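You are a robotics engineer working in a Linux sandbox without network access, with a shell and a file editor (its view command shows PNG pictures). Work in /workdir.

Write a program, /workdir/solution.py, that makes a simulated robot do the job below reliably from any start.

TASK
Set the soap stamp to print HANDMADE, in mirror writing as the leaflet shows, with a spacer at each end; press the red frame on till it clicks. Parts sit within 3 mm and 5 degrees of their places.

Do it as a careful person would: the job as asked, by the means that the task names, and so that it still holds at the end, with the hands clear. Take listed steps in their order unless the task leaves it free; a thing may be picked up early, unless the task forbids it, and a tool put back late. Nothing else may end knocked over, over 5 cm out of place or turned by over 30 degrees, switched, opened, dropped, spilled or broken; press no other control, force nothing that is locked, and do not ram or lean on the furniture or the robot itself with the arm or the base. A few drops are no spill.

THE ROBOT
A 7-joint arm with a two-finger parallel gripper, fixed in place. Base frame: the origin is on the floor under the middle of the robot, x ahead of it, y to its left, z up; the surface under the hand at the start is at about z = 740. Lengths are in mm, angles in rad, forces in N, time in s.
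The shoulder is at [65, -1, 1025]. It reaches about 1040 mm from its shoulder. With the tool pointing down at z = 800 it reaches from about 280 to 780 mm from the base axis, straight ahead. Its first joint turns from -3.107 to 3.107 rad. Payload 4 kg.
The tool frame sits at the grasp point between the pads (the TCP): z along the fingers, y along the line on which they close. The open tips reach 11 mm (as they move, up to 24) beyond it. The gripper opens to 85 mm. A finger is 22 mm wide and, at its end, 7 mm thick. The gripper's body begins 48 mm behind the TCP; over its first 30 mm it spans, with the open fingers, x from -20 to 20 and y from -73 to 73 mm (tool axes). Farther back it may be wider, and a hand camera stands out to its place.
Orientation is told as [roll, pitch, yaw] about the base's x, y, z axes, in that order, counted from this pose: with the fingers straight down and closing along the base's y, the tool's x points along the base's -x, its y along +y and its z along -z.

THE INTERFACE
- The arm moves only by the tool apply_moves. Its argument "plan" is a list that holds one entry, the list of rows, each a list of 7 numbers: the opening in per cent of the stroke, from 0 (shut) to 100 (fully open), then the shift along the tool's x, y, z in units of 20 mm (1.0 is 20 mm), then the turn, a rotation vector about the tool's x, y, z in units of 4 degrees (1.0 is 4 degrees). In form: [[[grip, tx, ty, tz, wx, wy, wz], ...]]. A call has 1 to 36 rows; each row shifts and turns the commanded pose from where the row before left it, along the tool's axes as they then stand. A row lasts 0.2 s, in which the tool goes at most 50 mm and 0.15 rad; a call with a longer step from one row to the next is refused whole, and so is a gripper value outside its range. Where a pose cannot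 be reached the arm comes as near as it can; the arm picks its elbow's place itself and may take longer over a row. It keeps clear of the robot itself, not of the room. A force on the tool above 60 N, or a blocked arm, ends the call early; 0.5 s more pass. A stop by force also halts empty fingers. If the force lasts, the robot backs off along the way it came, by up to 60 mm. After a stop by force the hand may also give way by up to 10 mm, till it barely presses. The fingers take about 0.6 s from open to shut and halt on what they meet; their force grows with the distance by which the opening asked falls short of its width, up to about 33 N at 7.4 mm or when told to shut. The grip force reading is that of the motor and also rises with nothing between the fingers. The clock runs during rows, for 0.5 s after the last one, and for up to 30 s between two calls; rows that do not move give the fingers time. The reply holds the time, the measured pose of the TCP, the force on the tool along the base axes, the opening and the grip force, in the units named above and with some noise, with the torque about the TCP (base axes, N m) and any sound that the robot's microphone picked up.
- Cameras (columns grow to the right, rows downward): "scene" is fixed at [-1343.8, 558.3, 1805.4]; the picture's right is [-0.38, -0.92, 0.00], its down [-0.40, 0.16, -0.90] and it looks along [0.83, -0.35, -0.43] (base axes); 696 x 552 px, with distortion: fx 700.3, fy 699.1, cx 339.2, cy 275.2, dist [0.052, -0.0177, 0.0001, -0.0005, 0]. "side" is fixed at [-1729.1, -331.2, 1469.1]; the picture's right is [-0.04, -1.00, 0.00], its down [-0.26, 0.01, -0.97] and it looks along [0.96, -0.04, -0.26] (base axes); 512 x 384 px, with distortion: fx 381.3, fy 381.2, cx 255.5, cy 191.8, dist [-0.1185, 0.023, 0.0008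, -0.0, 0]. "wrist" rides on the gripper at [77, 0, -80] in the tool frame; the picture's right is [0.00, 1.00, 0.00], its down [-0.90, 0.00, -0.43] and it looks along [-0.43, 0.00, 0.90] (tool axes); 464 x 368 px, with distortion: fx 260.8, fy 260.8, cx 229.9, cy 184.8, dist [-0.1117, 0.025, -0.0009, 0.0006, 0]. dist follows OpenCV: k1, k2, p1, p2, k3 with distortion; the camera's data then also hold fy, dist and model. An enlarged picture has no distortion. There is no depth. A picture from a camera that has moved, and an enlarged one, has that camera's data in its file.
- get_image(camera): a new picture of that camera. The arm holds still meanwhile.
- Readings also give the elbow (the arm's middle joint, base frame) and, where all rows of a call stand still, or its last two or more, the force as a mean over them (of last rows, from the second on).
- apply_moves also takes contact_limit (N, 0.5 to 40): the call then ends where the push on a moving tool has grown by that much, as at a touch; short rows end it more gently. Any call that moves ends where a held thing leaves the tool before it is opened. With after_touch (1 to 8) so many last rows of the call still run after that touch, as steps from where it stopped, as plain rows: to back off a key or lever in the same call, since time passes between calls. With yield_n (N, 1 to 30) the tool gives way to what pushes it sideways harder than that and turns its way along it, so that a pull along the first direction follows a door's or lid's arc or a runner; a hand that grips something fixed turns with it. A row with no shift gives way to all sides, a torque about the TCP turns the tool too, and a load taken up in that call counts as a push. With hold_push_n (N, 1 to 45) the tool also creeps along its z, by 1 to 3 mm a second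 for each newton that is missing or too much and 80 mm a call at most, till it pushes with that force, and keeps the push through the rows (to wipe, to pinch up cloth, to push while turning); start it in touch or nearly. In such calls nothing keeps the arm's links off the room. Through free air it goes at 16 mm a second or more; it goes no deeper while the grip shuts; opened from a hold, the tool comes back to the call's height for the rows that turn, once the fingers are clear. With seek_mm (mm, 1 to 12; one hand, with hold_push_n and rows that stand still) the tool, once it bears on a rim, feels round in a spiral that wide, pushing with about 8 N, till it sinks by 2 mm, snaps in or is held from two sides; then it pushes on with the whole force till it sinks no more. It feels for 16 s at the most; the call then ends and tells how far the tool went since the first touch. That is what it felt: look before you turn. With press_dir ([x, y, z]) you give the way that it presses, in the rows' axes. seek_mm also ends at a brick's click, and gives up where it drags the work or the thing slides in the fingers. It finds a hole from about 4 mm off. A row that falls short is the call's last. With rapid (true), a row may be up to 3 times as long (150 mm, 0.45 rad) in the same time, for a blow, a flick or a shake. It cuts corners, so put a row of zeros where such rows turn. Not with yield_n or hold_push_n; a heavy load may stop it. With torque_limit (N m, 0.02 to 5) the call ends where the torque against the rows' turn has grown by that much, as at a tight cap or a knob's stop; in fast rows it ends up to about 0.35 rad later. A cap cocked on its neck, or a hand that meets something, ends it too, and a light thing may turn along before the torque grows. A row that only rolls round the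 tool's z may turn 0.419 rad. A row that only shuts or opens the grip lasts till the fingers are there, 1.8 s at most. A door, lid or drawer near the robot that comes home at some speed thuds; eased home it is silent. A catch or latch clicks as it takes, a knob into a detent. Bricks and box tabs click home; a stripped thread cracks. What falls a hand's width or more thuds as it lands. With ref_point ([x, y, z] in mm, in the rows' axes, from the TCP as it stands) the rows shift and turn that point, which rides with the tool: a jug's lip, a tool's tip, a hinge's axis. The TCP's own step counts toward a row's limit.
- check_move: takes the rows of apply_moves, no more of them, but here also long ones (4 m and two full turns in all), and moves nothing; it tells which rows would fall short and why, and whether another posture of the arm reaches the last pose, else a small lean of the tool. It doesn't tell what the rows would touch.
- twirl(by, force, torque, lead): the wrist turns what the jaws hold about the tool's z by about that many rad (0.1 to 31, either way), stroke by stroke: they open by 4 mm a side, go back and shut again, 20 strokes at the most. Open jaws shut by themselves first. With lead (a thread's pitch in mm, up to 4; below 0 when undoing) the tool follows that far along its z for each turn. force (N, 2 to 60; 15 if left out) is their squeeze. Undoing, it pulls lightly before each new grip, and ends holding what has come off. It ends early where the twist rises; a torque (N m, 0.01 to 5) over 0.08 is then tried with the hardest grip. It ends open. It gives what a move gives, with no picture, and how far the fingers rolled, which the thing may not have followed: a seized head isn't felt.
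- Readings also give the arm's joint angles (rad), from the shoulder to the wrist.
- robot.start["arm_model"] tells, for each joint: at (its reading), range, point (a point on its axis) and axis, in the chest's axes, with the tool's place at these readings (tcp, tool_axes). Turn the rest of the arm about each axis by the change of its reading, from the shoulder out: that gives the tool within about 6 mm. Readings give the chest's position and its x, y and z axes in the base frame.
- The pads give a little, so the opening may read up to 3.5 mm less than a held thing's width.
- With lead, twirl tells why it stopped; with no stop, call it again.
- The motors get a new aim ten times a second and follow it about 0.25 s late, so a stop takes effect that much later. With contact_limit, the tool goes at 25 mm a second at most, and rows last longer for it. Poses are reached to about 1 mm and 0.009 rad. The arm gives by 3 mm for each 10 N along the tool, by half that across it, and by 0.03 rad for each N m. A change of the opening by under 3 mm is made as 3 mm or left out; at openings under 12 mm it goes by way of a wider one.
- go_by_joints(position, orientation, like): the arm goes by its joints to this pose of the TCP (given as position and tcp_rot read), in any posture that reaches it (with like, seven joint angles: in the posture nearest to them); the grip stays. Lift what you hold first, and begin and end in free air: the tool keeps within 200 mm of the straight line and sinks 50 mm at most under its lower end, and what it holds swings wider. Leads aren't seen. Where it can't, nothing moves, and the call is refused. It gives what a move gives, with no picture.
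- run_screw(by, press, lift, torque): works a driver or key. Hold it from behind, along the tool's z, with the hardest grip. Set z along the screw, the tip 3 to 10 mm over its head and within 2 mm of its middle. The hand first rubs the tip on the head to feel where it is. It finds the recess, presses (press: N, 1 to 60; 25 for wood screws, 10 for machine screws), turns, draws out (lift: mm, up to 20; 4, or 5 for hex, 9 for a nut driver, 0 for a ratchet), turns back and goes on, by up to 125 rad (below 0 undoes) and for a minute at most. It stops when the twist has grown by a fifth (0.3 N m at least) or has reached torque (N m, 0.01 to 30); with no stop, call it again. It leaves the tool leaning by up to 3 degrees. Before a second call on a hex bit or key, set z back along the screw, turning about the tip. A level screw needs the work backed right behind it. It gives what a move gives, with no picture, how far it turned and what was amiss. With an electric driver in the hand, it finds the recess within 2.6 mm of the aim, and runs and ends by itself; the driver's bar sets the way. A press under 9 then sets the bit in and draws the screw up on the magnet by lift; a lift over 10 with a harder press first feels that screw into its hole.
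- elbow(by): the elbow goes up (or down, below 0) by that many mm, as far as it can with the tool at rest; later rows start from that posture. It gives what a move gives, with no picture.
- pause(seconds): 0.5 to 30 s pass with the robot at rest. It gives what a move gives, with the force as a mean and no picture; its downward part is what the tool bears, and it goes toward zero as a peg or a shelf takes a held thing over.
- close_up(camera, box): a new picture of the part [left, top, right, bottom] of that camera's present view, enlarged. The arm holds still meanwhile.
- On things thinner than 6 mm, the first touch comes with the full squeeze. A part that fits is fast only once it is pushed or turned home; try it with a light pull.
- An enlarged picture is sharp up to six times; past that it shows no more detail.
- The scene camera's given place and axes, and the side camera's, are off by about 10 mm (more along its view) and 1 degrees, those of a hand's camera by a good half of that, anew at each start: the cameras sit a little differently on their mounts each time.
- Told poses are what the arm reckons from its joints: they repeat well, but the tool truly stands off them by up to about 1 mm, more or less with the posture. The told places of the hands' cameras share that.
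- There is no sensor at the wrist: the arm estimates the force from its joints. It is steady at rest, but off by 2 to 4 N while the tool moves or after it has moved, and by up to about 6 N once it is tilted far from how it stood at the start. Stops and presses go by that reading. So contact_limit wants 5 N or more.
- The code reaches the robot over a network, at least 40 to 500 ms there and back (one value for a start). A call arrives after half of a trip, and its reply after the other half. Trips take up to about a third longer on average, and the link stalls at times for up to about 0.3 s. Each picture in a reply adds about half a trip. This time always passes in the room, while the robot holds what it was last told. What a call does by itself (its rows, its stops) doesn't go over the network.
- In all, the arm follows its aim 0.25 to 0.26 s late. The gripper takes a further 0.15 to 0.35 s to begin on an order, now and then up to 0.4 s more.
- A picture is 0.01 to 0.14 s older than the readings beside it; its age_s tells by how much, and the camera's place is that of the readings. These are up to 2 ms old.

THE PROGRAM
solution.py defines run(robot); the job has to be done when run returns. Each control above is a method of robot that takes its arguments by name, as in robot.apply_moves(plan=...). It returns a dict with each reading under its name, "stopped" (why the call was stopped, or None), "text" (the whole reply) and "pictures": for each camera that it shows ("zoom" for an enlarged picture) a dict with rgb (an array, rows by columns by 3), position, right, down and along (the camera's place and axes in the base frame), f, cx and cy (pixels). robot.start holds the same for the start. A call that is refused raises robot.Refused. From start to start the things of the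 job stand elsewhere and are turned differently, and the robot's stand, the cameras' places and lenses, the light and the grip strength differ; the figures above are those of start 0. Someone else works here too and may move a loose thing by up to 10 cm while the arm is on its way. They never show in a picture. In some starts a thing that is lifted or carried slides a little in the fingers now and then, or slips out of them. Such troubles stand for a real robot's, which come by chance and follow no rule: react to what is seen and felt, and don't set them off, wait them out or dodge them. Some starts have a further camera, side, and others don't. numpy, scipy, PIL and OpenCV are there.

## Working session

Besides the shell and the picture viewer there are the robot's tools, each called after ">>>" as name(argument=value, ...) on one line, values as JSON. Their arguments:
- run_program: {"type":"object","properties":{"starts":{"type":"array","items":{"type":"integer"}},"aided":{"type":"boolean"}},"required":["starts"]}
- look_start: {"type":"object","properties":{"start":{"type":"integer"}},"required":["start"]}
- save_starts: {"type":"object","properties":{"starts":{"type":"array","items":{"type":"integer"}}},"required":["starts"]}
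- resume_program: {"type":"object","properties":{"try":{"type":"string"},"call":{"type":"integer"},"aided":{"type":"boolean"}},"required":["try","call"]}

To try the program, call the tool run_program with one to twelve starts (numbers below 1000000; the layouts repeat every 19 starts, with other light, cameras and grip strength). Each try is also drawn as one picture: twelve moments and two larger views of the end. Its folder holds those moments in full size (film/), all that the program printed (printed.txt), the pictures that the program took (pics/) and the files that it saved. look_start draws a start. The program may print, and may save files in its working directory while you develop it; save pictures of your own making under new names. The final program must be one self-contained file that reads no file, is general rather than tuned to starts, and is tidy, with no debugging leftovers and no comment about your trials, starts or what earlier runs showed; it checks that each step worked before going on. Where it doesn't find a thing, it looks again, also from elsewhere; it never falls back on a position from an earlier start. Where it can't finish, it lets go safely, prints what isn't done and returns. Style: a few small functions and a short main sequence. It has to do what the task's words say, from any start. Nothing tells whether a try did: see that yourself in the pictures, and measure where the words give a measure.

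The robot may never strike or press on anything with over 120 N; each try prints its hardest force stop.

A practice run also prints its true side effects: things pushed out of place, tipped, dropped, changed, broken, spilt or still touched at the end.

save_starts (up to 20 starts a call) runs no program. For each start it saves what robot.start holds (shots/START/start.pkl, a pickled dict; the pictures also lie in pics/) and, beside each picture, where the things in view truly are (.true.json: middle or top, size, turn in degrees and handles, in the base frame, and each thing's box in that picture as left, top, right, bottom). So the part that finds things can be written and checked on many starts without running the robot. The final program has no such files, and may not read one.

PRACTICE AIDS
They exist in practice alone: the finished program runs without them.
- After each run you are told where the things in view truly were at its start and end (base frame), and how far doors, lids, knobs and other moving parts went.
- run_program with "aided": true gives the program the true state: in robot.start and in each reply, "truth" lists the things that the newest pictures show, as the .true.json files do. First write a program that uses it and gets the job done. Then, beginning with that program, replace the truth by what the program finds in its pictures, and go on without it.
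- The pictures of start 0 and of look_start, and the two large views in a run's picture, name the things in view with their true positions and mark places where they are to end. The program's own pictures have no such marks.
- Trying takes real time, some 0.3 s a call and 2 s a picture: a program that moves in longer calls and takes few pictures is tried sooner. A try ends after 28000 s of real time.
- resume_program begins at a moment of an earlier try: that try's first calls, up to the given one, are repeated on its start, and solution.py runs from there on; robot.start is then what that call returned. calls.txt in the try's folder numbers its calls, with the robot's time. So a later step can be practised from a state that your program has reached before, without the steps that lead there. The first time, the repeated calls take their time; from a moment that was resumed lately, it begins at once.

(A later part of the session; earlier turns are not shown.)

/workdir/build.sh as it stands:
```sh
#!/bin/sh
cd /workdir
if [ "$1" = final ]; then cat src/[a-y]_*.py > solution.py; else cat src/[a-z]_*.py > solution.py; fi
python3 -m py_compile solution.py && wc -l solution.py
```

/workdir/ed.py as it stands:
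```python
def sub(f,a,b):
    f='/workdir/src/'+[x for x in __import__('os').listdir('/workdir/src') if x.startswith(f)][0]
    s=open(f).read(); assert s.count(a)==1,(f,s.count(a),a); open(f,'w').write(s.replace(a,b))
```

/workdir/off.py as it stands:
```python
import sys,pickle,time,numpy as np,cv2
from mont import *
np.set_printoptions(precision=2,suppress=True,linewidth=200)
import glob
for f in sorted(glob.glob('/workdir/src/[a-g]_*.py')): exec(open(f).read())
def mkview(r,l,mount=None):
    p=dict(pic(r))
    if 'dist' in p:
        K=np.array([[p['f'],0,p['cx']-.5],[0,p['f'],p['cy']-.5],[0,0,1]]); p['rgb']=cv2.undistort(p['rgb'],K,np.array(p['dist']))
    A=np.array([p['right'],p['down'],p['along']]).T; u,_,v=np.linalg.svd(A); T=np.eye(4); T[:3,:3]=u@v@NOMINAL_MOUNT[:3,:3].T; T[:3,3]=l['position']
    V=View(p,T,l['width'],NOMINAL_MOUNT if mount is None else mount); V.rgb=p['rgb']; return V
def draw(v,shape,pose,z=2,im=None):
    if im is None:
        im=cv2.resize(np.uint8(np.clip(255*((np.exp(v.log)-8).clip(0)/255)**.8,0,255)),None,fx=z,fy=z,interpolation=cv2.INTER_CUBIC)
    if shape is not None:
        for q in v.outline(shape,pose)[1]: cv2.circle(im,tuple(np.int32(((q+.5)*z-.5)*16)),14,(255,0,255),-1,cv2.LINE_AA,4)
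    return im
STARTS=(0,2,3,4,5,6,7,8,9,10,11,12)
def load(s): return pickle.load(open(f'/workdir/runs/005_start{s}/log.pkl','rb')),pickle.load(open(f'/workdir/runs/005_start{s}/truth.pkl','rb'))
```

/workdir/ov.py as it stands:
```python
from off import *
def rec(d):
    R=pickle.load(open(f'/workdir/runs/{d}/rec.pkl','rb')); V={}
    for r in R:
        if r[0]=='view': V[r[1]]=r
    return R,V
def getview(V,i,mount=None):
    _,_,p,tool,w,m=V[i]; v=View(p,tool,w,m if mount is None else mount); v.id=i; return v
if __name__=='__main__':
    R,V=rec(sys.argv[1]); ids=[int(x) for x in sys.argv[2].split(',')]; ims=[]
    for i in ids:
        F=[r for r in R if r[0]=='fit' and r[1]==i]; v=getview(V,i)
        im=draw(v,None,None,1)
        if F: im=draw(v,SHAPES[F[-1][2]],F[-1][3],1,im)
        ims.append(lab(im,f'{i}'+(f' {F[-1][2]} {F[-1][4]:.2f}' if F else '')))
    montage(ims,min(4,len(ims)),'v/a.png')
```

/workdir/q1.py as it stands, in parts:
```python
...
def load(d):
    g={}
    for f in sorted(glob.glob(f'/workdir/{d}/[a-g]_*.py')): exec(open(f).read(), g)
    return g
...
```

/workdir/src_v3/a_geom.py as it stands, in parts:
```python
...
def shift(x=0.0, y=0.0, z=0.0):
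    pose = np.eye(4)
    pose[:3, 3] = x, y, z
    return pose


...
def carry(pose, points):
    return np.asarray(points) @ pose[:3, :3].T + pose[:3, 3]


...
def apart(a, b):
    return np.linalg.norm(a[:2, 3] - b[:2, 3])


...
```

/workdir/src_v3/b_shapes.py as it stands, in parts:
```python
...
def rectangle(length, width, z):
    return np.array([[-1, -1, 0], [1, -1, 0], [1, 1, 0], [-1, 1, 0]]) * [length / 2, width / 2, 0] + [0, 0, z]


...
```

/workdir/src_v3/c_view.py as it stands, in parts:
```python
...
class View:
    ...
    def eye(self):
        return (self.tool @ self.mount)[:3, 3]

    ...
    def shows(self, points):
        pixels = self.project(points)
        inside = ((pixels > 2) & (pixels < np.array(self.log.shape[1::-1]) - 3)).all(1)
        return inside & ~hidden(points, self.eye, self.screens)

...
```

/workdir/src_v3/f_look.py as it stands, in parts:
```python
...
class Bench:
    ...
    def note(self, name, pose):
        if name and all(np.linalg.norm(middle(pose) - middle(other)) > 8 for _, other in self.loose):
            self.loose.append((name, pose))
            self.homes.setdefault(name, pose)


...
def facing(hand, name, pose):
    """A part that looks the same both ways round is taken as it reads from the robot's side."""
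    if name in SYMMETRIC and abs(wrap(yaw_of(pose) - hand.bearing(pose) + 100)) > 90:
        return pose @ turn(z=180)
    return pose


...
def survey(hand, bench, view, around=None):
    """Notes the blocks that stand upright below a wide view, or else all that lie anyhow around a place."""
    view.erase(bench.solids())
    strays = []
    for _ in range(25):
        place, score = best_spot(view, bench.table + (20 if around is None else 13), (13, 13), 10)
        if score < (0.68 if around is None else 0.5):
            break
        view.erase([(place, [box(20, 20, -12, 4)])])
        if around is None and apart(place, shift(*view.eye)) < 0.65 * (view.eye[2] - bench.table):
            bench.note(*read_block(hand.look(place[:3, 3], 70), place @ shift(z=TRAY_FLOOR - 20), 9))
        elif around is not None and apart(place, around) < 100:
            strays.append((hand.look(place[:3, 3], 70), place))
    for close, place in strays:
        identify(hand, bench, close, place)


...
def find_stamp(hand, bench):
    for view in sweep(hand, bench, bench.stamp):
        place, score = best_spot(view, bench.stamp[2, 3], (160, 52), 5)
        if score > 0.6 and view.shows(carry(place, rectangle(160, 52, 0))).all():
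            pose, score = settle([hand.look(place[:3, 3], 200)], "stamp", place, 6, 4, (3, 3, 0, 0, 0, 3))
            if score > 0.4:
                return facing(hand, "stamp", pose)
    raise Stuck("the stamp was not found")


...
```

View /workdir/v/b.png

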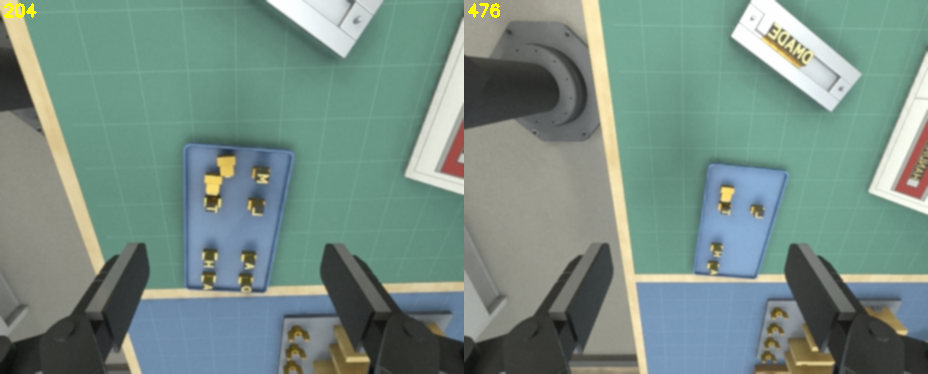

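```bash
cd /workdir && python3 - <<'E'
import glob,re,numpy as np
A={'None':[], 'spacer':[]}
for f in sorted(glob.glob('runs/01[4-9]*/dbg.txt')+glob.glob('runs/02*/dbg.txt')):
    L=open(f,errors='ignore').read().split('\n')
    for a,b in zip(L,L[1:]):
        if '< settle' in a and '< read_block' in b:
            A['None' if '(None' in b else 'spacer'].append((float(a.strip().split()[-1].strip(')')), f[5:-8], a.split()[0], b.split('] ')[2][:2] ))
print('None', sorted(A['None'],reverse=True)[:25], len(A['None']))
print('spacer', sorted(A['spacer'])[:20], len(A['spacer']))
E
python3 ov.py 027_start57 36,37,280; cp v/a.png v/b.png; grep -a "^\[3[4-8]\]\|^\[2[78][0-9]\]" runs/027_start57/dbg.txt | grep -av " move" | cut -c1-200
```

```text
None [(0.69, '018_start18', '[139]', '9 '), (0.52, '019_start8', '[438]', '9 '), (0.48, '019_start8', '[466]', '9 '), (0.48, '019_start8', '[463]', '9 '), (0.44, '018_start18', '[168]', '9 '), (0.42, '019_start8', '[435]', '9 '), (0.35, '018_start18', '[142]', '9 '), (0.3, '018_start18', '[155]', '9 '), (0.14, '018_start18', '[173]', '9 ')] 9
spacer [(0.51, '027_start57', '[36]', '9 '), (0.56, '027_start49', '[63]', '9 '), (0.58, '027_start40', '[43]', '9 '), (0.59, '021_start21', '[42]', '9 '), (0.59, '022_start35', '[40]', '9 '), (0.59, '027_start42', '[40]', '9 '), (0.6, '018_start15', '[67]', '9 '), (0.61, '014_start14', '[45]', '9 '), (0.61, '018_start15', '[68]', '9 '), (0.61, '018_start18', '[44]', '9 '), (0.62, '021_start23', '[39]', '9 '), (0.62, '022_start35', '[348]', '9 '), (0.62, '027_start40', '[296]', '9 '), (0.62, '027_start42', '[41]', '9 '), (0.63, '014_start7', '[31]', '9 '), (0.63, '018_start16', '[41]', '9 '), (0.63, '021_start21', '[43]', '9 '), (0.64, '019_start13', '[43]', '9 '), (0.64, '021_start25', '[279]', '9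 '), (0.64, '021_start27', '[33]', '9 ')] 93
[34] < best_spot v34 759.50 (13 13) = ([207.8  445.95 759.5    0.     0.     0.  ] 0.93)
[35] < settle (v35) spacer [207.8  445.95 743.     0.     0.     0.  ] = ([206.45 446.06 743.     0.     0.   -48.6 ] 0.76)
[35] < read_block v35 [207.8  445.95 743.     0.     0.     0.  ] 9 = (spacer [206.45 446.06 743.     0.     0.   -48.6 ])
[35] < best_spot v34 759.50 (13 13) = ([713.8  133.95 759.5    0.     0.     0.  ] 0.79)
[35] < best_spot v34 759.50 (13 13) = ([169.8  493.95 759.5    0.     0.     0.  ] 0.74)
[36] < settle (v36) spacer [169.8  493.95 743.     0.     0.     0.  ] = ([167.6  494.79 743.     0.     0.    38.17] 0.51)
[36] < read_block v36 [169.8  493.95 743.     0.     0.     0.  ] 9 = (spacer [167.6  494.79 743.     0.     0.    38.17])
[36] < best_spot v34 759.50 (13 13) = ([681.8  445.95 759.5    0.     0.     0.  ] 0.27)
[36] < find_block   spacer = (spacer [206.45 446.06 743.     0.     0.   -48.6 ])
[36] > pick   spacer [206.45 446.06 743.     0.     0.   -48.6 ] real 65
[38] < settle (v38) spacer [206.45 446.06 743.     0.     0.   -48.6 ] = ([206.71 445.88 743.     0.     0.   -49.7 ] 0.75)
[271] < lower_onto   H = True
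[275] > review   real 439
[277] < settle (v277) stamp [ 389.88  410.4   763.5    -0.     -0.   -126.48] = ([ 390.29  409.9   763.5    -0.     -0.   -126.39] 0.90)
[278] < seated   8 = True
[278] SEAT H [ 0.  0. -2.] 0.90 True
[278] < find_strays   v277 = False
[278] > set_block   real 442
[278] < find_block   spacer = (spacer [167.6  494.79 743.     0.     0.    38.17])
[278] > pick   spacer [167.6  494.79 743.     0.     0.    38.17] real 442
[280] < settle (v280) spacer [167.6  494.79 743.     0.     0.    38.17] = ([166.1  492.52 743.     0.     0.    39.68] 0.32)
[280] MISHAP pick the spacer is not where it was [199.6 519.7 864. ]
[280] > tidy_up   real 446
[281] > review   real 447
[283] < settle (v283) stamp [ 390.29  409.9   763.5    -0.     -0.   -126.39] = ([ 390.4   409.88  763.5    -0.     -0.   -126.39] 0.90)
[284] < seated   8 = True
[284] SEAT H [ 0.3 -0.   0. ] 0.91 True
[284] < find_strays   v283 = False
[286] < best_spot v286 752.50 (13 13) = ([169.34 489.86 752.5    0.     0.     0.  ] 0.92)
[287] < best_spot v286 752.50 (13 13) = ([139.34 691.86 752.5    0.     0.     0.  ] 0.61)
[287] < best_spot v286 752.50 (13 13) = ([307.34 347.86 752.5    0.     0.     0.  ] 0.26)Traceback (most recent call last):
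  File "/workdir/ov.py", line 12, in <module>
    F=[r for r in R if r[0]=='fit' and r[1]==i]; v=getview(V,i)
                                                   ~~~~~~~^^^^^
  File "/workdir/ov.py", line 8, in getview
    _,_,p,tool,w,m=V[i]; v=View(p,tool,w,m if mount is None else mount); v.id=i; return v
                   ~^^^
KeyError: 37
```

View /workdir/v/b.png

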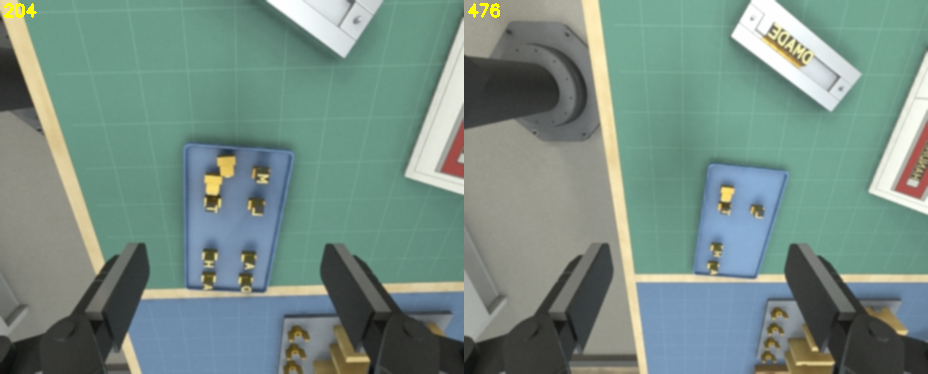

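```bash
cd /workdir && python3 ov.py 027_start57 35,36,280 && cp v/a.png v/b.png; grep -a "^\[2[78][0-9]\]\|^\[29[0-9]\]" runs/027_start45/dbg.txt | grep -av " move" | cut -c1-200 | sed -n 3,22p
```

```text
[276] < seated   8 = True
[276] SEAT H [ 0.  -0.3  0. ] 0.93 True
[276] < find_strays   v275 = False
[276] > set_block   real 423
[276] < find_block   spacer = (spacer [302.04 485.36 741.8    0.     0.   -36.08])
[276] > pick   spacer [302.04 485.36 741.8    0.     0.   -36.08] real 423
[278] < settle (v278) spacer [302.04 485.36 741.8    0.     0.   -36.08] = ([302.26 484.36 741.8    0.     0.   -36.46] 0.79)
[280] < settle (v278 v280) spacer [302.26 484.36 741.8    0.     0.   -36.46] = ([308.32 479.14 742.23   0.     0.   -43.43] 0.03)
[280] MISHAP pick the spacer is not where it was [307.4 481.6 815.9]
[280] > tidy_up   real 428
[281] > review   real 430
[283] < settle (v283) stamp [ 468.07  321.27  762.3    -0.     -0.   -141.54] = ([ 468.36  320.78  762.3    -0.     -0.   -141.47] 0.91)
[284] < seated   8 = True
[284] SEAT H [ 0.  -0.3  0. ] 0.94 True
[284] < find_strays   v283 = False
[286] < best_spot v286 751.30 (13 13) = ([281.44 518.61 751.3    0.     0.     0.  ] 0.71)
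[287] < best_spot v286 751.30 (13 13) = ([699.44 166.61 751.3    0.     0.     0.  ] 0.26)
[293] < triangulate (v287 v289 v291 v293)  <4020> = ([282.86 519.11 741.8   -0.24  -1.05 143.65] 0.86)
[293] TRI [287, 289, 291, 293] [282.78 518.97 752.8 ] tilt 1 score 0.86
[294] < settle (v294) spacer [282.86 519.11 741.8    0.     0.     0.  ] = ([282.67 518.59 741.8    0.     0.   -36.52] 0.93)
```

View /workdir/v/b.png

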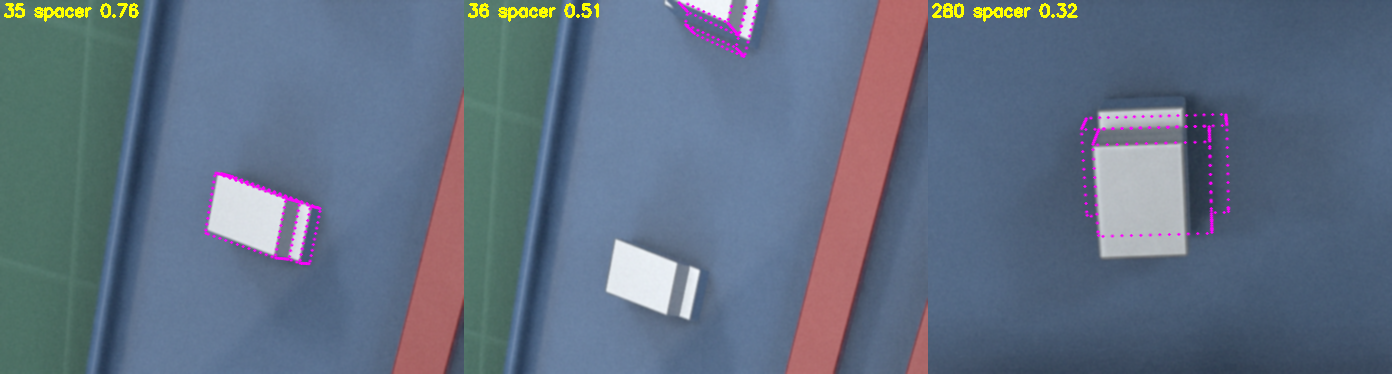

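```bash
cd /workdir && python3 - <<'E'
from ed import sub
sub('f', '''        if around is None and apart(place, shift(*view.eye)) < 0.65 * (view.eye[2] - bench.table):
            bench.note(''', '''        below = apart(place, shift(*view.eye)) < 0.65 * (view.eye[2] - bench.table)
        if around is None and below and view.shows(carry(place, rectangle(26, 26, 0))).all():
            bench.note(''')
sub('f', '''            if score > 0.4:
                return facing(hand, "stamp", pose)''', '''            if score > 0.3:
                return facing(hand, "stamp", pose)''')
E
./build.sh
```

```text
1263 solution.py
```

>>> run_program(starts=[44,81,58,30,69,60,52,77,51,53,54,55])

```text
start 44: the program ran to its end; ended at 623 s after 394 calls; force stops 0; side effects: none; picture: runs/028_start44/film.png
truly, at the start (base frame, mm): steel stamp block middle [438.0, 405.0, 755.0], turned 64.0 degrees; letter e block middle [589.0, 256.0, 756.0], turned -37.0 degrees; letter d block middle [556.0, 213.0, 756.0], turned -37.0 degrees; letter a block middle [623.0, 162.0, 756.0], turned -37.0 degrees; letter m block middle [522.0, 307.0, 756.0], turned -37.0 degrees; letter d block middle [656.0, 205.0, 756.0], turned -37.0 degrees; letter n block middle [490.0, 264.0, 756.0], turned -37.0 degrees; letter a block middle [623.0, 230.0, 756.0], turned -37.0 degrees; letter h block middle [590.0, 187.0, 756.0], turned -37.0 degrees; blank spacer middle [196.0, 551.0, 755.0], turned -62.0 degrees; blank spacer middle [224.0, 498.0, 755.0], turned -62.0 degrees; red keeper frame middle [258.0, 551.0, 749.0], turned -62.0 degrees; frame tray middle [236.0, 539.0, 745.0], turned -62.0 degrees; letter t block middle [523.0, 238.0, 756.0], turned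 -37.0 degrees
truly, at the end (base frame, mm): steel stamp block middle [439.0, 406.0, 755.0], turned 64.0 degrees; letter e block middle [458.0, 444.0, 766.0], turned -116.0 degrees; letter d block middle [453.0, 433.0, 766.0], turned -116.0 degrees; letter a block middle [427.0, 380.0, 766.0], turned -116.0 degrees; letter m block middle [443.0, 412.0, 766.0], turned -116.0 degrees; letter d block middle [437.0, 401.0, 766.0], turned -116.0 degrees; letter n block middle [432.0, 391.0, 766.0], turned -116.0 degrees; letter a block middle [448.0, 422.0, 766.0], turned -116.0 degrees; letter h block middle [422.0, 369.0, 766.0], turned -116.0 degrees; blank spacer middle [416.0, 356.0, 765.0], turned -116.0 degrees; blank spacer middle [463.0, 455.0, 765.0], turned -116.0 degrees; red keeper frame middle [439.0, 406.0, 769.0], turned -116.0 degrees; letter l block middle [556.0, 281.0, 756.0], turned -37.0 degrees; letter t block middle [523.0, 238.0, 756.0], turned -37.0 degrees; type tray middle [573.0, 234.0, 745.0], turned -37.0 degrees; leaflet middle [585.0, 634.0, 873.0], turned -57.0 degrees
Trying again: the spacer is not where it was

start 81: the program ran to its end; ended at 659 s after 396 calls; force stops 0; side effects: none; picture: runs/028_start81/film.png
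truly, at the start (base frame, mm): steel stamp block middle [540.0, 348.0, 755.0], turned -34.0 degrees; letter e block middle [701.0, 143.0, 756.0], turned -48.0 degrees; letter d block middle [661.0, 106.0, 756.0], turned -48.0 degrees; letter a block middle [717.0, 44.0, 756.0], turned -48.0 degrees; letter m block middle [644.0, 205.0, 756.0], turned -48.0 degrees; letter d block middle [757.0, 81.0, 756.0], turned -48.0 degrees; letter n block middle [604.0, 168.0, 756.0], turned -48.0 degrees; letter a block middle [729.0, 112.0, 756.0], turned -48.0 degrees; letter h block middle [689.0, 75.0, 756.0], turned -48.0 degrees; blank spacer middle [308.0, 465.0, 755.0], turned -24.0 degrees; blank spacer middle [362.0, 441.0, 755.0], turned -24.0 degrees; red keeper frame middle [357.0, 503.0, 749.0], turned -24.0 degrees; letter t block middle [632.0, 137.0, 756.0], turned -48.0 degrees; type tray middle [681.0, 124.0, 745.0], turned -48.0 degrees; letter l block middle [672.0, 174.0, 756.0], turned -48.0 degrees
truly, at the end (base frame, mm): steel stamp block middle [540.0, 348.0, 755.0], turned -34.0 degrees; letter e block middle [504.0, 372.0, 766.0], turned -34.0 degrees; letter d block middle [514.0, 366.0, 766.0], turned -34.0 degrees; letter a block middle [563.0, 332.0, 766.0], turned -34.0 degrees; letter m block middle [534.0, 353.0, 766.0], turned -34.0 degrees; letter d block middle [543.0, 346.0, 766.0], turned -35.0 degrees; letter n block middle [553.0, 339.0, 766.0], turned -34.0 degrees; letter a block middle [524.0, 359.0, 766.0], turned -34.0 degrees; letter h block middle [573.0, 326.0, 766.0], turned -34.0 degrees; blank spacer middle [585.0, 318.0, 765.0], turned -34.0 degrees; blank spacer middle [495.0, 379.0, 765.0], turned -34.0 degrees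; red keeper frame middle [540.0, 348.0, 769.0], turned -34.0 degrees; leaflet middle [730.0, 515.0, 873.0], turned -43.0 degrees; letter l block middle [672.0, 174.0, 756.0], turned -48.0 degrees; letter t block middle [632.0, 137.0, 756.0], turned -48.0 degrees; frame tray middle [347.0, 480.0, 745.0], turned -24.0 degrees
Trying again: the spacer is not where it was

start 58: the program ran to its end; ended at 713 s after 417 calls; force stops 0; side effects: none; picture: runs/028_start58/film.png
truly, at the start (base frame, mm): steel stamp block middle [518.0, 280.0, 755.0], turned 123.0 degrees; letter e block middle [696.0, 129.0, 756.0], turned -49.0 degrees; letter d block middle [655.0, 94.0, 756.0], turned -49.0 degrees; letter a block middle [710.0, 30.0, 756.0], turned -49.0 degrees; letter m block middle [641.0, 193.0, 756.0], turned -49.0 degrees; letter d block middle [751.0, 65.0, 756.0], turned -49.0 degrees; letter n block middle [600.0, 157.0, 756.0], turned -49.0 degrees; letter a block middle [723.0, 97.0, 756.0], turned -49.0 degrees; letter h block middle [682.0, 62.0, 756.0], turned -49.0 degrees; blank spacer middle [341.0, 457.0, 755.0], turned -34.0 degrees; blank spacer middle [391.0, 424.0, 755.0], turned -34.0 degrees; red keeper frame middle [396.0, 487.0, 749.0], turned -34.0 degrees; letter t block middle [628.0, 126.0, 756.0], turned -49.0 degrees; letter l block middle [669.0, 161.0, 756.0], turned -49.0 degrees; type tray middle [675.0, 111.0, 745.0], turned -49.0 degrees
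truly, at the end (base frame, mm): steel stamp block middle [518.0, 280.0, 755.0], turned 123.0 degrees; letter e block middle [494.0, 316.0, 766.0], turned -57.0 degrees; letter d block middle [501.0, 306.0, 766.0], turned -57.0 degrees; letter a block middle [533.0, 257.0, 766.0], turned -57.0 degrees; letter m block middle [514.0, 286.0, 766.0], turned -57.0 degrees; letter d block middle [520.0, 276.0, 766.0], turned -57.0 degrees; letter n block middle [527.0, 267.0, 766.0], turned -57.0 degrees; letter a block middle [507.0, 296.0, 766.0], turned -57.0 degrees; letter h block middle [540.0, 247.0, 766.0], turned -57.0 degrees; blank spacer middle [548.0, 235.0, 765.0], turned -57.0 degrees; blank spacer middle [488.0, 326.0, 765.0], turned -57.0 degrees; red keeper frame middle [518.0, 280.0, 769.0], turned -57.0 degrees; letter t block middle [628.0, 126.0, 756.0], turned -49.0 degrees; letter l block middle [669.0, 161.0, 756.0], turned -49.0 degrees; type tray middle [675.0, 111.0, 745.0], turned -49.0 degrees; frame tray middle [382.0, 466.0, 745.0], turned -34.0 degrees
Trying again: the spacer is not where it was
Trying again: a part slipped out of the fingers

start 30: the program ran to its end; ended at 544 s after 370 calls; force stops 0; side effects: none; picture: runs/028_start30/film.png
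truly, at the start (base frame, mm): steel stamp block middle [530.0, 426.0, 755.0], turned -35.0 degrees; letter e block middle [698.0, 281.0, 756.0], turned -44.0 degrees; letter d block middle [660.0, 242.0, 756.0], turned -44.0 degrees; letter a block middle [721.0, 184.0, 756.0], turned -44.0 degrees; letter m block middle [637.0, 340.0, 756.0], turned -44.0 degrees; letter d block middle [758.0, 223.0, 756.0], turned -44.0 degrees; letter n block middle [600.0, 301.0, 756.0], turned -44.0 degrees; letter a block middle [728.0, 252.0, 756.0], turned -44.0 degrees; letter h block middle [690.0, 213.0, 756.0], turned -44.0 degrees; blank spacer middle [304.0, 551.0, 755.0], turned -8.0 degrees; blank spacer middle [363.0, 542.0, 755.0], turned -8.0 degrees; red keeper frame middle [341.0, 601.0, 749.0], turned -8.0 degrees; letter t block middle [630.0, 272.0, 756.0], turned -44.0 degrees; type tray middle [679.0, 262.0, 745.0], turned -44.0 degrees
truly, at the end (base frame, mm): steel stamp block middle [530.0, 426.0, 755.0], turned -35.0 degrees; letter e block middle [495.0, 450.0, 766.0], turned -35.0 degrees; letter d block middle [505.0, 443.0, 766.0], turned -35.0 degrees; letter a block middle [554.0, 410.0, 766.0], turned -35.0 degrees; letter m block middle [524.0, 430.0, 766.0], turned -35.0 degrees; letter d block middle [534.0, 423.0, 766.0], turned -35.0 degrees; letter n block middle [544.0, 417.0, 766.0], turned -35.0 degrees; letter a block middle [515.0, 437.0, 766.0], turned -35.0 degrees; letter h block middle [563.0, 403.0, 766.0], turned -35.0 degrees; blank spacer middle [575.0, 395.0, 765.0], turned -35.0 degrees; blank spacer middle [485.0, 457.0, 765.0], turned -35.0 degrees; red keeper frame middle [530.0, 426.0, 769.0], turned -35.0 degrees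; letter l block middle [667.0, 310.0, 756.0], turned -44.0 degrees; letter t block middle [630.0, 272.0, 756.0], turned -44.0 degrees; type tray middle [679.0, 262.0, 745.0], turned -44.0 degrees; frame tray middle [338.0, 576.0, 745.0], turned -8.0 degrees

start 69: the program ran to its end; ended at 640 s after 391 calls; force stops 0; side effects: none; picture: runs/028_start69/film.png
truly, at the start (base frame, mm): steel stamp block middle [459.0, 481.0, 755.0], turned -173.0 degrees; letter e block middle [653.0, 315.0, 756.0], turned -50.0 degrees; letter d block middle [612.0, 280.0, 756.0], turned -50.0 degrees; letter a block middle [666.0, 216.0, 756.0], turned -50.0 degrees; letter m block middle [599.0, 379.0, 756.0], turned -50.0 degrees; letter d block middle [708.0, 251.0, 756.0], turned -50.0 degrees; letter n block middle [558.0, 344.0, 756.0], turned -50.0 degrees; letter a block middle [680.0, 283.0, 756.0], turned -50.0 degrees; letter h block middle [639.0, 248.0, 756.0], turned -50.0 degrees; blank spacer middle [279.0, 629.0, 755.0], turned -16.0 degrees; blank spacer middle [337.0, 612.0, 755.0], turned -16.0 degrees; red keeper frame middle [323.0, 673.0, 749.0], turned -16.0 degrees; letter t block middle [585.0, 312.0, 756.0], turned -50.0 degrees; type tray middle [633.0, 298.0, 745.0], turned -50.0 degrees; letter l block middle [626.0, 347.0, 756.0], turned -50.0 degrees
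truly, at the end (base frame, mm): steel stamp block middle [460.0, 481.0, 755.0], turned -173.0 degrees; letter e block middle [417.0, 475.0, 766.0], turned 7.0 degrees; letter d block middle [429.0, 477.0, 766.0], turned 7.0 degrees; letter a block middle [488.0, 484.0, 766.0], turned 7.0 degrees; letter m block middle [452.0, 479.0, 766.0], turned 7.0 degrees; letter d block middle [464.0, 481.0, 766.0], turned 7.0 degrees; letter n block middle [476.0, 482.0, 766.0], turned 7.0 degrees; letter a block middle [441.0, 478.0, 766.0], turned 7.0 degrees; letter h block middle [499.0, 485.0, 766.0], turned 7.0 degrees; blank spacer middle [514.0, 487.0, 765.0], turned 7.0 degrees; blank spacer middle [405.0, 474.0, 765.0], turned 7.0 degrees; red keeper frame middle [460.0, 481.0, 769.0], turned 7.0 degrees; letter t block middle [585.0, 312.0, 756.0], turned -50.0 degrees; letter l block middle [626.0, 347.0, 756.0], turned -50.0 degrees; frame tray middle [316.0, 649.0, 745.0], turned -16.0 degrees; type tray middle [633.0, 298.0, 745.0], turned -50.0 degrees

start 60: the program ran to its end; ended at 823 s after 472 calls; force stops 0; side effects: none; picture: runs/028_start60/film.png
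truly, at the start (base frame, mm): steel stamp block middle [515.0, 426.0, 755.0], turned 120.0 degrees; letter e block middle [674.0, 251.0, 756.0], turned -45.0 degrees; letter d block middle [636.0, 212.0, 756.0], turned -45.0 degrees; letter a block middle [696.0, 153.0, 756.0], turned -45.0 degrees; letter m block middle [615.0, 310.0, 756.0], turned -45.0 degrees; letter d block middle [734.0, 191.0, 756.0], turned -45.0 degrees; letter n block middle [577.0, 272.0, 756.0], turned -45.0 degrees; letter a block middle [704.0, 221.0, 756.0], turned -45.0 degrees; letter h block middle [666.0, 183.0, 756.0], turned -45.0 degrees; blank spacer middle [230.0, 560.0, 755.0], turned -44.0 degrees; blank spacer middle [273.0, 518.0, 755.0], turned -44.0 degrees; red keeper frame middle [290.0, 579.0, 749.0], turned -44.0 degrees; letter t block middle [607.0, 242.0, 756.0], turned -45.0 degrees; letter l block middle [645.0, 280.0, 756.0], turned -45.0 degrees; type tray middle [655.0, 231.0, 745.0], turned -45.0 degrees
truly, at the end (base frame, mm): steel stamp block middle [515.0, 426.0, 755.0], turned 120.0 degrees; letter e block middle [494.0, 463.0, 766.0], turned -60.0 degrees; letter d block middle [500.0, 453.0, 766.0], turned -60.0 degrees; letter a block middle [530.0, 402.0, 766.0], turned -60.0 degrees; letter m block middle [512.0, 433.0, 766.0], turned -60.0 degrees; letter d block middle [517.0, 422.0, 766.0], turned -60.0 degrees; letter n block middle [524.0, 412.0, 766.0], turned -60.0 degrees; letter a block middle [506.0, 443.0, 766.0], turned -60.0 degrees; letter h block middle [535.0, 391.0, 766.0], turned -60.0 degrees; blank spacer middle [542.0, 380.0, 765.0], turned -61.0 degrees; blank spacer middle [488.0, 473.0, 765.0], turned -60.0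 degrees; red keeper frame middle [515.0, 426.0, 769.0], turned -60.0 degrees; letter l block middle [645.0, 280.0, 756.0], turned -45.0 degrees; letter t block middle [607.0, 242.0, 756.0], turned -45.0 degrees; leaflet middle [702.0, 609.0, 873.0], turned -47.0 degrees; type tray middle [655.0, 231.0, 745.0], turned -45.0 degrees
Trying again: a part slipped out of the fingers
Trying again: a part slipped out of the fingers

start 52: the program ran to its end; ended at 543 s after 369 calls; force stops 0; side effects: none; picture: runs/028_start52/film.png
truly, at the start (base frame, mm): steel stamp block middle [417.0, 472.0, 755.0], turned -134.0 degrees; letter e block middle [564.0, 283.0, 756.0], turned -45.0 degrees; letter d block middle [526.0, 244.0, 756.0], turned -45.0 degrees; letter a block middle [585.0, 185.0, 756.0], turned -45.0 degrees; letter m block middle [505.0, 342.0, 756.0], turned -45.0 degrees; letter d block middle [623.0, 223.0, 756.0], turned -45.0 degrees; letter n block middle [466.0, 304.0, 756.0], turned -45.0 degrees; letter a block middle [594.0, 253.0, 756.0], turned -45.0 degrees; letter h block middle [555.0, 215.0, 756.0], turned -45.0 degrees; blank spacer middle [188.0, 652.0, 755.0], turned -59.0 degrees; blank spacer middle [219.0, 601.0, 755.0], turned -59.0 degrees; red keeper frame middle [251.0, 655.0, 749.0], turned -59.0 degrees
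truly, at the end (base frame, mm): steel stamp block middle [420.0, 474.0, 755.0], turned -134.0 degrees; letter e block middle [449.0, 505.0, 766.0], turned -134.0 degrees; letter d block middle [441.0, 496.0, 766.0], turned -134.0 degrees; letter a block middle [400.0, 454.0, 766.0], turned -134.0 degrees; letter m block middle [425.0, 479.0, 766.0], turned -134.0 degrees; letter d block middle [416.0, 471.0, 766.0], turned -134.0 degrees; letter n block middle [408.0, 462.0, 766.0], turned -134.0 degrees; letter a block middle [433.0, 488.0, 766.0], turned -134.0 degrees; letter h block middle [392.0, 445.0, 766.0], turned -134.0 degrees; blank spacer middle [383.0, 436.0, 765.0], turned -134.0 degrees; blank spacer middle [457.0, 513.0, 765.0], turned -134.0 degrees; red keeper frame middle [420.0, 474.0, 769.0], turned -134.0 degrees; letter l block middle [534.0, 312.0, 756.0], turned -45.0 degrees; letter t block middle [496.0, 274.0, 756.0], turned -45.0 degrees; leaflet middle [631.0, 637.0, 873.0], turned -30.0 degrees; type tray middle [545.0, 263.0, 745.0], turned -45.0 degrees

start 77: the program ran to its end; ended at 630 s after 397 calls; force stops 0; side effects: none; picture: runs/028_start77/film.png
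truly, at the start (base frame, mm): steel stamp block middle [518.0, 280.0, 755.0], turned 123.0 degrees; letter e block middle [696.0, 129.0, 756.0], turned -49.0 degrees; letter d block middle [655.0, 94.0, 756.0], turned -49.0 degrees; letter a block middle [710.0, 30.0, 756.0], turned -49.0 degrees; letter m block middle [641.0, 193.0, 756.0], turned -49.0 degrees; letter d block middle [751.0, 65.0, 756.0], turned -49.0 degrees; letter n block middle [600.0, 157.0, 756.0], turned -49.0 degrees; letter a block middle [723.0, 97.0, 756.0], turned -49.0 degrees; letter h block middle [682.0, 62.0, 756.0], turned -49.0 degrees; blank spacer middle [341.0, 457.0, 755.0], turned -34.0 degrees; blank spacer middle [391.0, 424.0, 755.0], turned -34.0 degrees; red keeper frame middle [396.0, 487.0, 749.0], turned -34.0 degrees; letter t block middle [628.0, 126.0, 756.0], turned -49.0 degrees; type tray middle [675.0, 111.0, 745.0], turned -49.0 degrees; letter l block middle [669.0, 161.0, 756.0], turned -49.0 degrees
truly, at the end (base frame, mm): steel stamp block middle [518.0, 280.0, 755.0], turned 123.0 degrees; letter e block middle [495.0, 316.0, 766.0], turned -57.0 degrees; letter d block middle [501.0, 306.0, 766.0], turned -57.0 degrees; letter a block middle [533.0, 257.0, 766.0], turned -57.0 degrees; letter m block middle [514.0, 287.0, 766.0], turned -57.0 degrees; letter d block middle [520.0, 277.0, 766.0], turned -57.0 degrees; letter n block middle [527.0, 267.0, 766.0], turned -57.0 degrees; letter a block middle [507.0, 296.0, 766.0], turned -57.0 degrees; letter h block middle [540.0, 247.0, 766.0], turned -57.0 degrees; blank spacer middle [547.0, 235.0, 765.0], turned -57.0 degrees; blank spacer middle [488.0, 326.0, 765.0], turned -57.0 degrees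; red keeper frame middle [518.0, 280.0, 769.0], turned -57.0 degrees; letter t block middle [628.0, 126.0, 756.0], turned -49.0 degrees; letter l block middle [669.0, 161.0, 756.0], turned -49.0 degrees; frame tray middle [382.0, 466.0, 745.0], turned -34.0 degrees; type tray middle [675.0, 111.0, 745.0], turned -49.0 degrees
Trying again: a part slipped out of the fingers

start 51: the program ran to its end; ended at 608 s after 389 calls; force stops 0; side effects: none; picture: runs/028_start51/film.png
truly, at the start (base frame, mm): steel stamp block middle [517.0, 452.0, 755.0], turned 95.0 degrees; letter e block middle [695.0, 278.0, 756.0], turned -52.0 degrees; letter d block middle [652.0, 245.0, 756.0], turned -52.0 degrees; letter a block middle [703.0, 179.0, 756.0], turned -52.0 degrees; letter m block middle [643.0, 345.0, 756.0], turned -52.0 degrees; letter d block middle [746.0, 212.0, 756.0], turned -52.0 degrees; letter n block middle [601.0, 312.0, 756.0], turned -52.0 degrees; letter a block middle [720.0, 245.0, 756.0], turned -52.0 degrees; letter h block middle [678.0, 212.0, 756.0], turned -52.0 degrees; blank spacer middle [324.0, 583.0, 755.0], turned -44.0 degrees; blank spacer middle [368.0, 541.0, 755.0], turned -44.0 degrees; red keeper frame middle [384.0, 602.0, 749.0], turned -44.0 degrees; letter t block middle [626.0, 278.0, 756.0], turned -52.0 degrees; type tray middle [673.0, 262.0, 745.0], turned -52.0 degrees
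truly, at the end (base frame, mm): steel stamp block middle [518.0, 453.0, 755.0], turned 95.0 degrees; letter e block middle [514.0, 495.0, 766.0], turned -85.0 degrees; letter d block middle [515.0, 483.0, 766.0], turned -85.0 degrees; letter a block middle [520.0, 424.0, 766.0], turned -85.0 degrees; letter m block middle [517.0, 460.0, 766.0], turned -85.0 degrees; letter d block middle [518.0, 448.0, 766.0], turned -85.0 degrees; letter n block middle [519.0, 436.0, 766.0], turned -85.0 degrees; letter a block middle [516.0, 472.0, 766.0], turned -85.0 degrees; letter h block middle [520.0, 413.0, 766.0], turned -85.0 degrees; blank spacer middle [522.0, 399.0, 765.0], turned -85.0 degrees; blank spacer middle [513.0, 507.0, 765.0], turned -85.0 degrees; red keeper frame middle [518.0, 453.0, 769.0], turned -85.0 degrees; letter t block middle [626.0, 278.0, 756.0], turned -52.0 degrees; letter l block middle [669.0, 311.0, 756.0], turned -52.0 degrees; frame tray middle [367.0, 584.0, 745.0], turned -44.0 degrees; type tray middle [673.0, 262.0, 745.0], turned -52.0 degrees
Trying again: the spacer is not where it was

start 53: the program ran to its end; ended at 610 s after 413 calls; force stops 0; side effects: none; picture: runs/028_start53/film.png
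truly, at the start (base frame, mm): steel stamp block middle [498.0, 414.0, 755.0], turned -53.0 degrees; letter e block middle [660.0, 253.0, 756.0], turned -45.0 degrees; letter d block middle [622.0, 215.0, 756.0], turned -45.0 degrees; letter a block middle [682.0, 156.0, 756.0], turned -45.0 degrees; letter m block middle [601.0, 313.0, 756.0], turned -45.0 degrees; letter d block middle [720.0, 194.0, 756.0], turned -45.0 degrees; letter n block middle [563.0, 274.0, 756.0], turned -45.0 degrees; letter a block middle [690.0, 223.0, 756.0], turned -45.0 degrees; letter h block middle [652.0, 185.0, 756.0], turned -45.0 degrees; blank spacer middle [256.0, 545.0, 755.0], turned -49.0 degrees; blank spacer middle [295.0, 500.0, 755.0], turned -49.0 degrees; red keeper frame middle [317.0, 558.0, 749.0], turned -49.0 degrees; letter t block middle [593.0, 245.0, 756.0], turned -45.0 degrees; type tray middle [641.0, 234.0, 745.0], turned -45.0 degrees; letter l block middle [631.0, 283.0, 756.0], turned -45.0 degrees; wing nut middle [856.0, 149.0, 758.0], turned -135.0 degrees
truly, at the end (base frame, mm): steel stamp block middle [498.0, 414.0, 755.0], turned -53.0 degrees; letter e block middle [473.0, 448.0, 766.0], turned -53.0 degrees; letter d block middle [480.0, 439.0, 766.0], turned -53.0 degrees; letter a block middle [516.0, 392.0, 766.0], turned -53.0 degrees; letter m block middle [494.0, 420.0, 766.0], turned -53.0 degrees; letter d block middle [501.0, 410.0, 766.0], turned -53.0 degrees; letter n block middle [509.0, 401.0, 766.0], turned -53.0 degrees; letter a block middle [487.0, 429.0, 766.0], turned -53.0 degrees; letter h block middle [523.0, 382.0, 766.0], turned -53.0 degrees; blank spacer middle [531.0, 370.0, 765.0], turned -53.0 degrees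; blank spacer middle [466.0, 458.0, 765.0], turned -53.0 degrees; red keeper frame middle [498.0, 414.0, 769.0], turned -53.0 degrees; letter l block middle [631.0, 283.0, 756.0], turned -45.0 degrees; letter t block middle [593.0, 245.0, 756.0], turned -45.0 degrees; type tray middle [641.0, 234.0, 745.0], turned -45.0 degrees; frame tray middle [298.0, 542.0, 745.0], turned -49.0 degrees
Trying again: the spacer is not where it was
Trying again: a part slipped out of the fingers

start 54: the program ran to its end; ended at 536 s after 370 calls; force stops 0; side effects: none; picture: runs/028_start54/film.png
truly, at the start (base frame, mm): steel stamp block middle [394.0, 432.0, 755.0], turned -60.0 degrees; letter e block middle [554.0, 288.0, 756.0], turned -45.0 degrees; letter d block middle [516.0, 250.0, 756.0], turned -45.0 degrees; letter a block middle [576.0, 191.0, 756.0], turned -45.0 degrees; letter m block middle [495.0, 348.0, 756.0], turned -45.0 degrees; letter d block middle [614.0, 229.0, 756.0], turned -45.0 degrees; letter n block middle [457.0, 310.0, 756.0], turned -45.0 degrees; letter a block middle [584.0, 259.0, 756.0], turned -45.0 degrees; letter h block middle [546.0, 221.0, 756.0], turned -45.0 degrees; blank spacer middle [206.0, 606.0, 755.0], turned -23.0 degrees; blank spacer middle [261.0, 582.0, 755.0], turned -23.0 degrees; red keeper frame middle [255.0, 645.0, 749.0], turned -23.0 degrees; frame tray middle [245.0, 622.0, 745.0], turned -23.0 degrees
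truly, at the end (base frame, mm): steel stamp block middle [394.0, 432.0, 755.0], turned -60.0 degrees; letter e block middle [373.0, 469.0, 766.0], turned -60.0 degrees; letter d block middle [379.0, 459.0, 766.0], turned -60.0 degrees; letter a block middle [408.0, 407.0, 766.0], turned -60.0 degrees; letter m block middle [391.0, 438.0, 766.0], turned -60.0 degrees; letter d block middle [396.0, 428.0, 766.0], turned -60.0 degrees; letter n block middle [402.0, 418.0, 766.0], turned -60.0 degrees; letter a block middle [385.0, 449.0, 766.0], turned -60.0 degrees; letter h block middle [414.0, 397.0, 766.0], turned -60.0 degrees; blank spacer middle [421.0, 385.0, 765.0], turned -60.0 degrees; blank spacer middle [367.0, 479.0, 765.0], turned -60.0 degrees; red keeper frame middle [394.0, 432.0, 769.0], turned -60.0 degrees; letter l block middle [525.0, 318.0, 756.0], turned -45.0 degrees; letter t block middle [486.0, 280.0, 756.0], turned -45.0 degrees; type tray middle [535.0, 269.0, 745.0], turned -45.0 degrees; frame tray middle [245.0, 622.0, 745.0], turned -23.0 degrees

start 55: the program ran to its end; ended at 576 s after 371 calls; force stops 0; side effects: none; picture: runs/028_start55/film.png
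truly, at the start (base frame, mm): steel stamp block middle [546.0, 324.0, 755.0], turned -38.0 degrees; letter e block middle [732.0, 174.0, 756.0], turned -53.0 degrees; letter d block middle [689.0, 141.0, 756.0], turned -53.0 degrees; letter a block middle [740.0, 75.0, 756.0], turned -53.0 degrees; letter m block middle [681.0, 241.0, 756.0], turned -53.0 degrees; letter d block middle [783.0, 107.0, 756.0], turned -53.0 degrees; letter n block middle [638.0, 208.0, 756.0], turned -53.0 degrees; letter a block middle [758.0, 141.0, 756.0], turned -53.0 degrees; letter h block middle [715.0, 108.0, 756.0], turned -53.0 degrees; blank spacer middle [332.0, 538.0, 755.0], turned -53.0 degrees; blank spacer middle [368.0, 490.0, 755.0], turned -53.0 degrees; red keeper frame middle [394.0, 547.0, 749.0], turned -53.0 degrees; frame tray middle [374.0, 532.0, 745.0], turned -53.0 degrees; letter t block middle [664.0, 175.0, 756.0], turned -53.0 degrees; washcloth middle [218.0, 666.0, 761.0], its own corners [[291.0, 659.0, 743.0], [186.0, 640.0, 743.0], [88.0, 698.0, 749.0], [304.0, 758.0, 745.0]], 40% lying open; letter l block middle [707.0, 208.0, 756.0], turned -53.0 degrees
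truly, at the end (base frame, mm): steel stamp block middle [546.0, 325.0, 755.0], turned -38.0 degrees; letter e block middle [512.0, 351.0, 766.0], turned -38.0 degrees; letter d block middle [522.0, 344.0, 766.0], turned -38.0 degrees; letter a block middle [568.0, 307.0, 766.0], turned -38.0 degrees; letter m block middle [540.0, 329.0, 766.0], turned -38.0 degrees; letter d block middle [549.0, 322.0, 766.0], turned -38.0 degrees; letter n block middle [559.0, 315.0, 766.0], turned -38.0 degrees; letter a block middle [531.0, 337.0, 766.0], turned -38.0 degrees; letter h block middle [577.0, 300.0, 766.0], turned -38.0 degrees; blank spacer middle [589.0, 291.0, 765.0], turned -38.0 degrees; blank spacer middle [503.0, 358.0, 765.0], turned -38.0 degrees; red keeper frame middle [546.0, 325.0, 769.0], turned -38.0 degrees; letter t block middle [664.0, 175.0, 756.0], turned -53.0 degrees; letter l block middle [707.0, 208.0, 756.0], turned -53.0 degrees; type tray middle [711.0, 158.0, 745.0], turned -53.0 degrees; frame tray middle [374.0, 532.0, 745.0], turned -53.0 degrees
```

```bash
cd /workdir && ls start0 start0/pics; cat start0/pics/000_scene.json | head -c 1500; echo; python3 - <<'E'
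import json
t=json.load(open('/workdir/shots/0/pics/000_scene.true.json')); print([k for k in t]); 
for e in t['things']:
    if any(k in e['name'] for k in ('stamp','letter h','spacer','keeper')): print(e)
E
for s in 44 81 58 51 53; do echo == $s; grep -a -B3 -A22 "MISHAP pick" runs/028_start$s/dbg.txt | grep -a "settle.*spacer\|TRI" | cut -c1-170 | sed 's/  */ /g'; done
```

```text
start0:
pics

start0/pics:
000_scene.json
000_scene.png
000_side.json
000_side.png
000_wrist.json
000_wrist.png
{"position": [-1343.8, 558.3, 1805.4], "right": [-0.383, -0.9237, 0.0], "down": [-0.3976, 0.1649, -0.9026], "along": [0.8338, -0.3457, -0.4305], "f": 700.3, "cx": 339.2, "cy": 275.2, "fy": 699.1, "dist": [0.052, -0.0177, 0.0001, -0.0005, 0], "model": "radial", "age_s": 0.039}
['time_s', 'things']
{'name': 'steel stamp block', 'centre': [389.0, 411.0, 755.0], 'size': [160.0, 52.0, 31.0], 'yaw': 54.0, 'tilt': 0, 'foot_top_z': [740.0, 771.0], 'box': [109, 345, 172, 370]}
{'name': 'letter h block', 'centre': [573.0, 159.0, 756.0], 'size': [12.0, 20.0, 24.0], 'yaw': -34.0, 'tilt': 0, 'foot_top_z': [744.0, 768.0], 'box': [212, 306, 219, 315]}
{'name': 'blank spacer', 'centre': [167.0, 492.0, 755.0], 'size': [12.0, 20.0, 22.0], 'yaw': -50.0, 'tilt': 0, 'foot_top_z': [744.0, 765.0], 'box': [115, 403, 126, 415]}
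{'name': 'blank spacer', 'centre': [206.0, 446.0, 755.0], 'size': [12.0, 20.0, 22.0], 'yaw': -50.0, 'tilt': 0, 'foot_top_z': [744.0, 765.0], 'box': [132, 390, 142, 401]}
{'name': 'red keeper frame', 'centre': [228.0, 505.0, 749.0], 'size': [156.0, 40.0, 10.0], 'yaw': -50.0, 'tilt': 0, 'foot_top_z': [744.0, 753.0], 'box': [82, 379, 140, 419]}
== 44
[39] < settle (v39) spacer [223.97 498.58 742.7 0. 0. -62.62] = ([224.16 497.75 742.7 0. 0. -60.74] 0.66)
[41] < settle (v39 v41) spacer [224.16 497.75 742.7 0. 0. -60.74] = ([228.96 494.51 742.41 0. 0. -67.01] 0.24)
[54] TRI [47, 50, 52, 54] [195.57 550.9 753.59] tilt 1 score 0.74
[55] < settle (v55) spacer [195.45 550.94 742.59 0. 0. 0. ] = ([196.1 550.94 742.59 0. 0. -61.22] 0.79)
== 81
[38] < settle (v38) spacer [362.13 440.46 742.8 0. 0. -23.54] = ([362.58 440.58 742.8 0. 0. -24.15] 0.71)
[40] < settle (v38 v40) spacer [362.58 440.58 742.8 0. 0. -24.15] = ([359.42 443.72 741.47 0. 0. -16.74] 0.02)
[53] TRI [46, 49, 51, 53] [307.59 465.03 753.76] tilt 0 score 0.78
[54] < settle (v54) spacer [307.51 465.03 742.76 0. 0. 0. ] = ([307.55 465.25 742.76 0. 0. -24.19] 0.81)
== 58
[39] < settle (v39) spacer [392.14 423.5 743.1 0. 0. -33.67] = ([391.92 424.13 743.1 0. 0. -33.5 ] 0.76)
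[41] < settle (v39 v41) spacer [391.92 424.13 743.1 0. 0. -33.5 ] = ([384.38 429.54 743.77 0. 0. -38.01] 0.05)
[47] < settle (v47) spacer [341.95 456.55 743.1 0. 0. -32.87] = ([342.08 456.68 743.1 0. 0. -33.32] 0.69)
[54] TRI [48, 50, 52, 54] [373.47 448.31 754.46] tilt 1 score 0.78
[55] < settle (v55) spacer [373.66 448.25 743.46 0. 0. 0. ] = ([372.88 448.55 743.46 0. 0. -41.18] 0.85)
== 51
[282] < settle (v282) spacer [325.51 583.69 742.3 0. 0. -44.16] = ([324.87 582.77 742.3 0. 0. -44.31] 0.80)
[284] < settle (v282 v284) spacer [324.87 582.77 742.3 0. 0. -44.31] = ([330.13 581.85 744. 0. 0. -43.89] 0.02)
[297] TRI [291, 293, 295, 297] [363.8 534.85 753.45] tilt 0 score 0.87
[298] < settle (v298) spacer [363.84 534.9 742.45 0. 0. 0. ] = ([363.94 534.8 742.45 0. 0. -38.95] 0.93)
== 53
[46] < settle (v46) spacer [296. 499.15 742.6 0. 0. -48.66] = ([295.44 498.8 742.6 0. 0. -48.51] 0.66)
[48] < settle (v46 v48) spacer [295.44 498.8 742.6 0. 0. -48.51] = ([302.6 491.41 743.53 0. 0. -38.81] 0.07)
[54] < settle (v54) spacer [256.35 543.95 742.6 0. 0. -48.83] = ([256.31 544.13 742.6 0. 0. -48.69] 0.76)
[61] TRI [55, 57, 59, 61] [319.81 480.74 753.98] tilt 0 score 0.83
[62] < settle (v62) spacer [319.86 480.71 742.98 0. 0. 0. ] = ([319.86 480.7 742.98 0. 0. -37.83] 0.95)
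```

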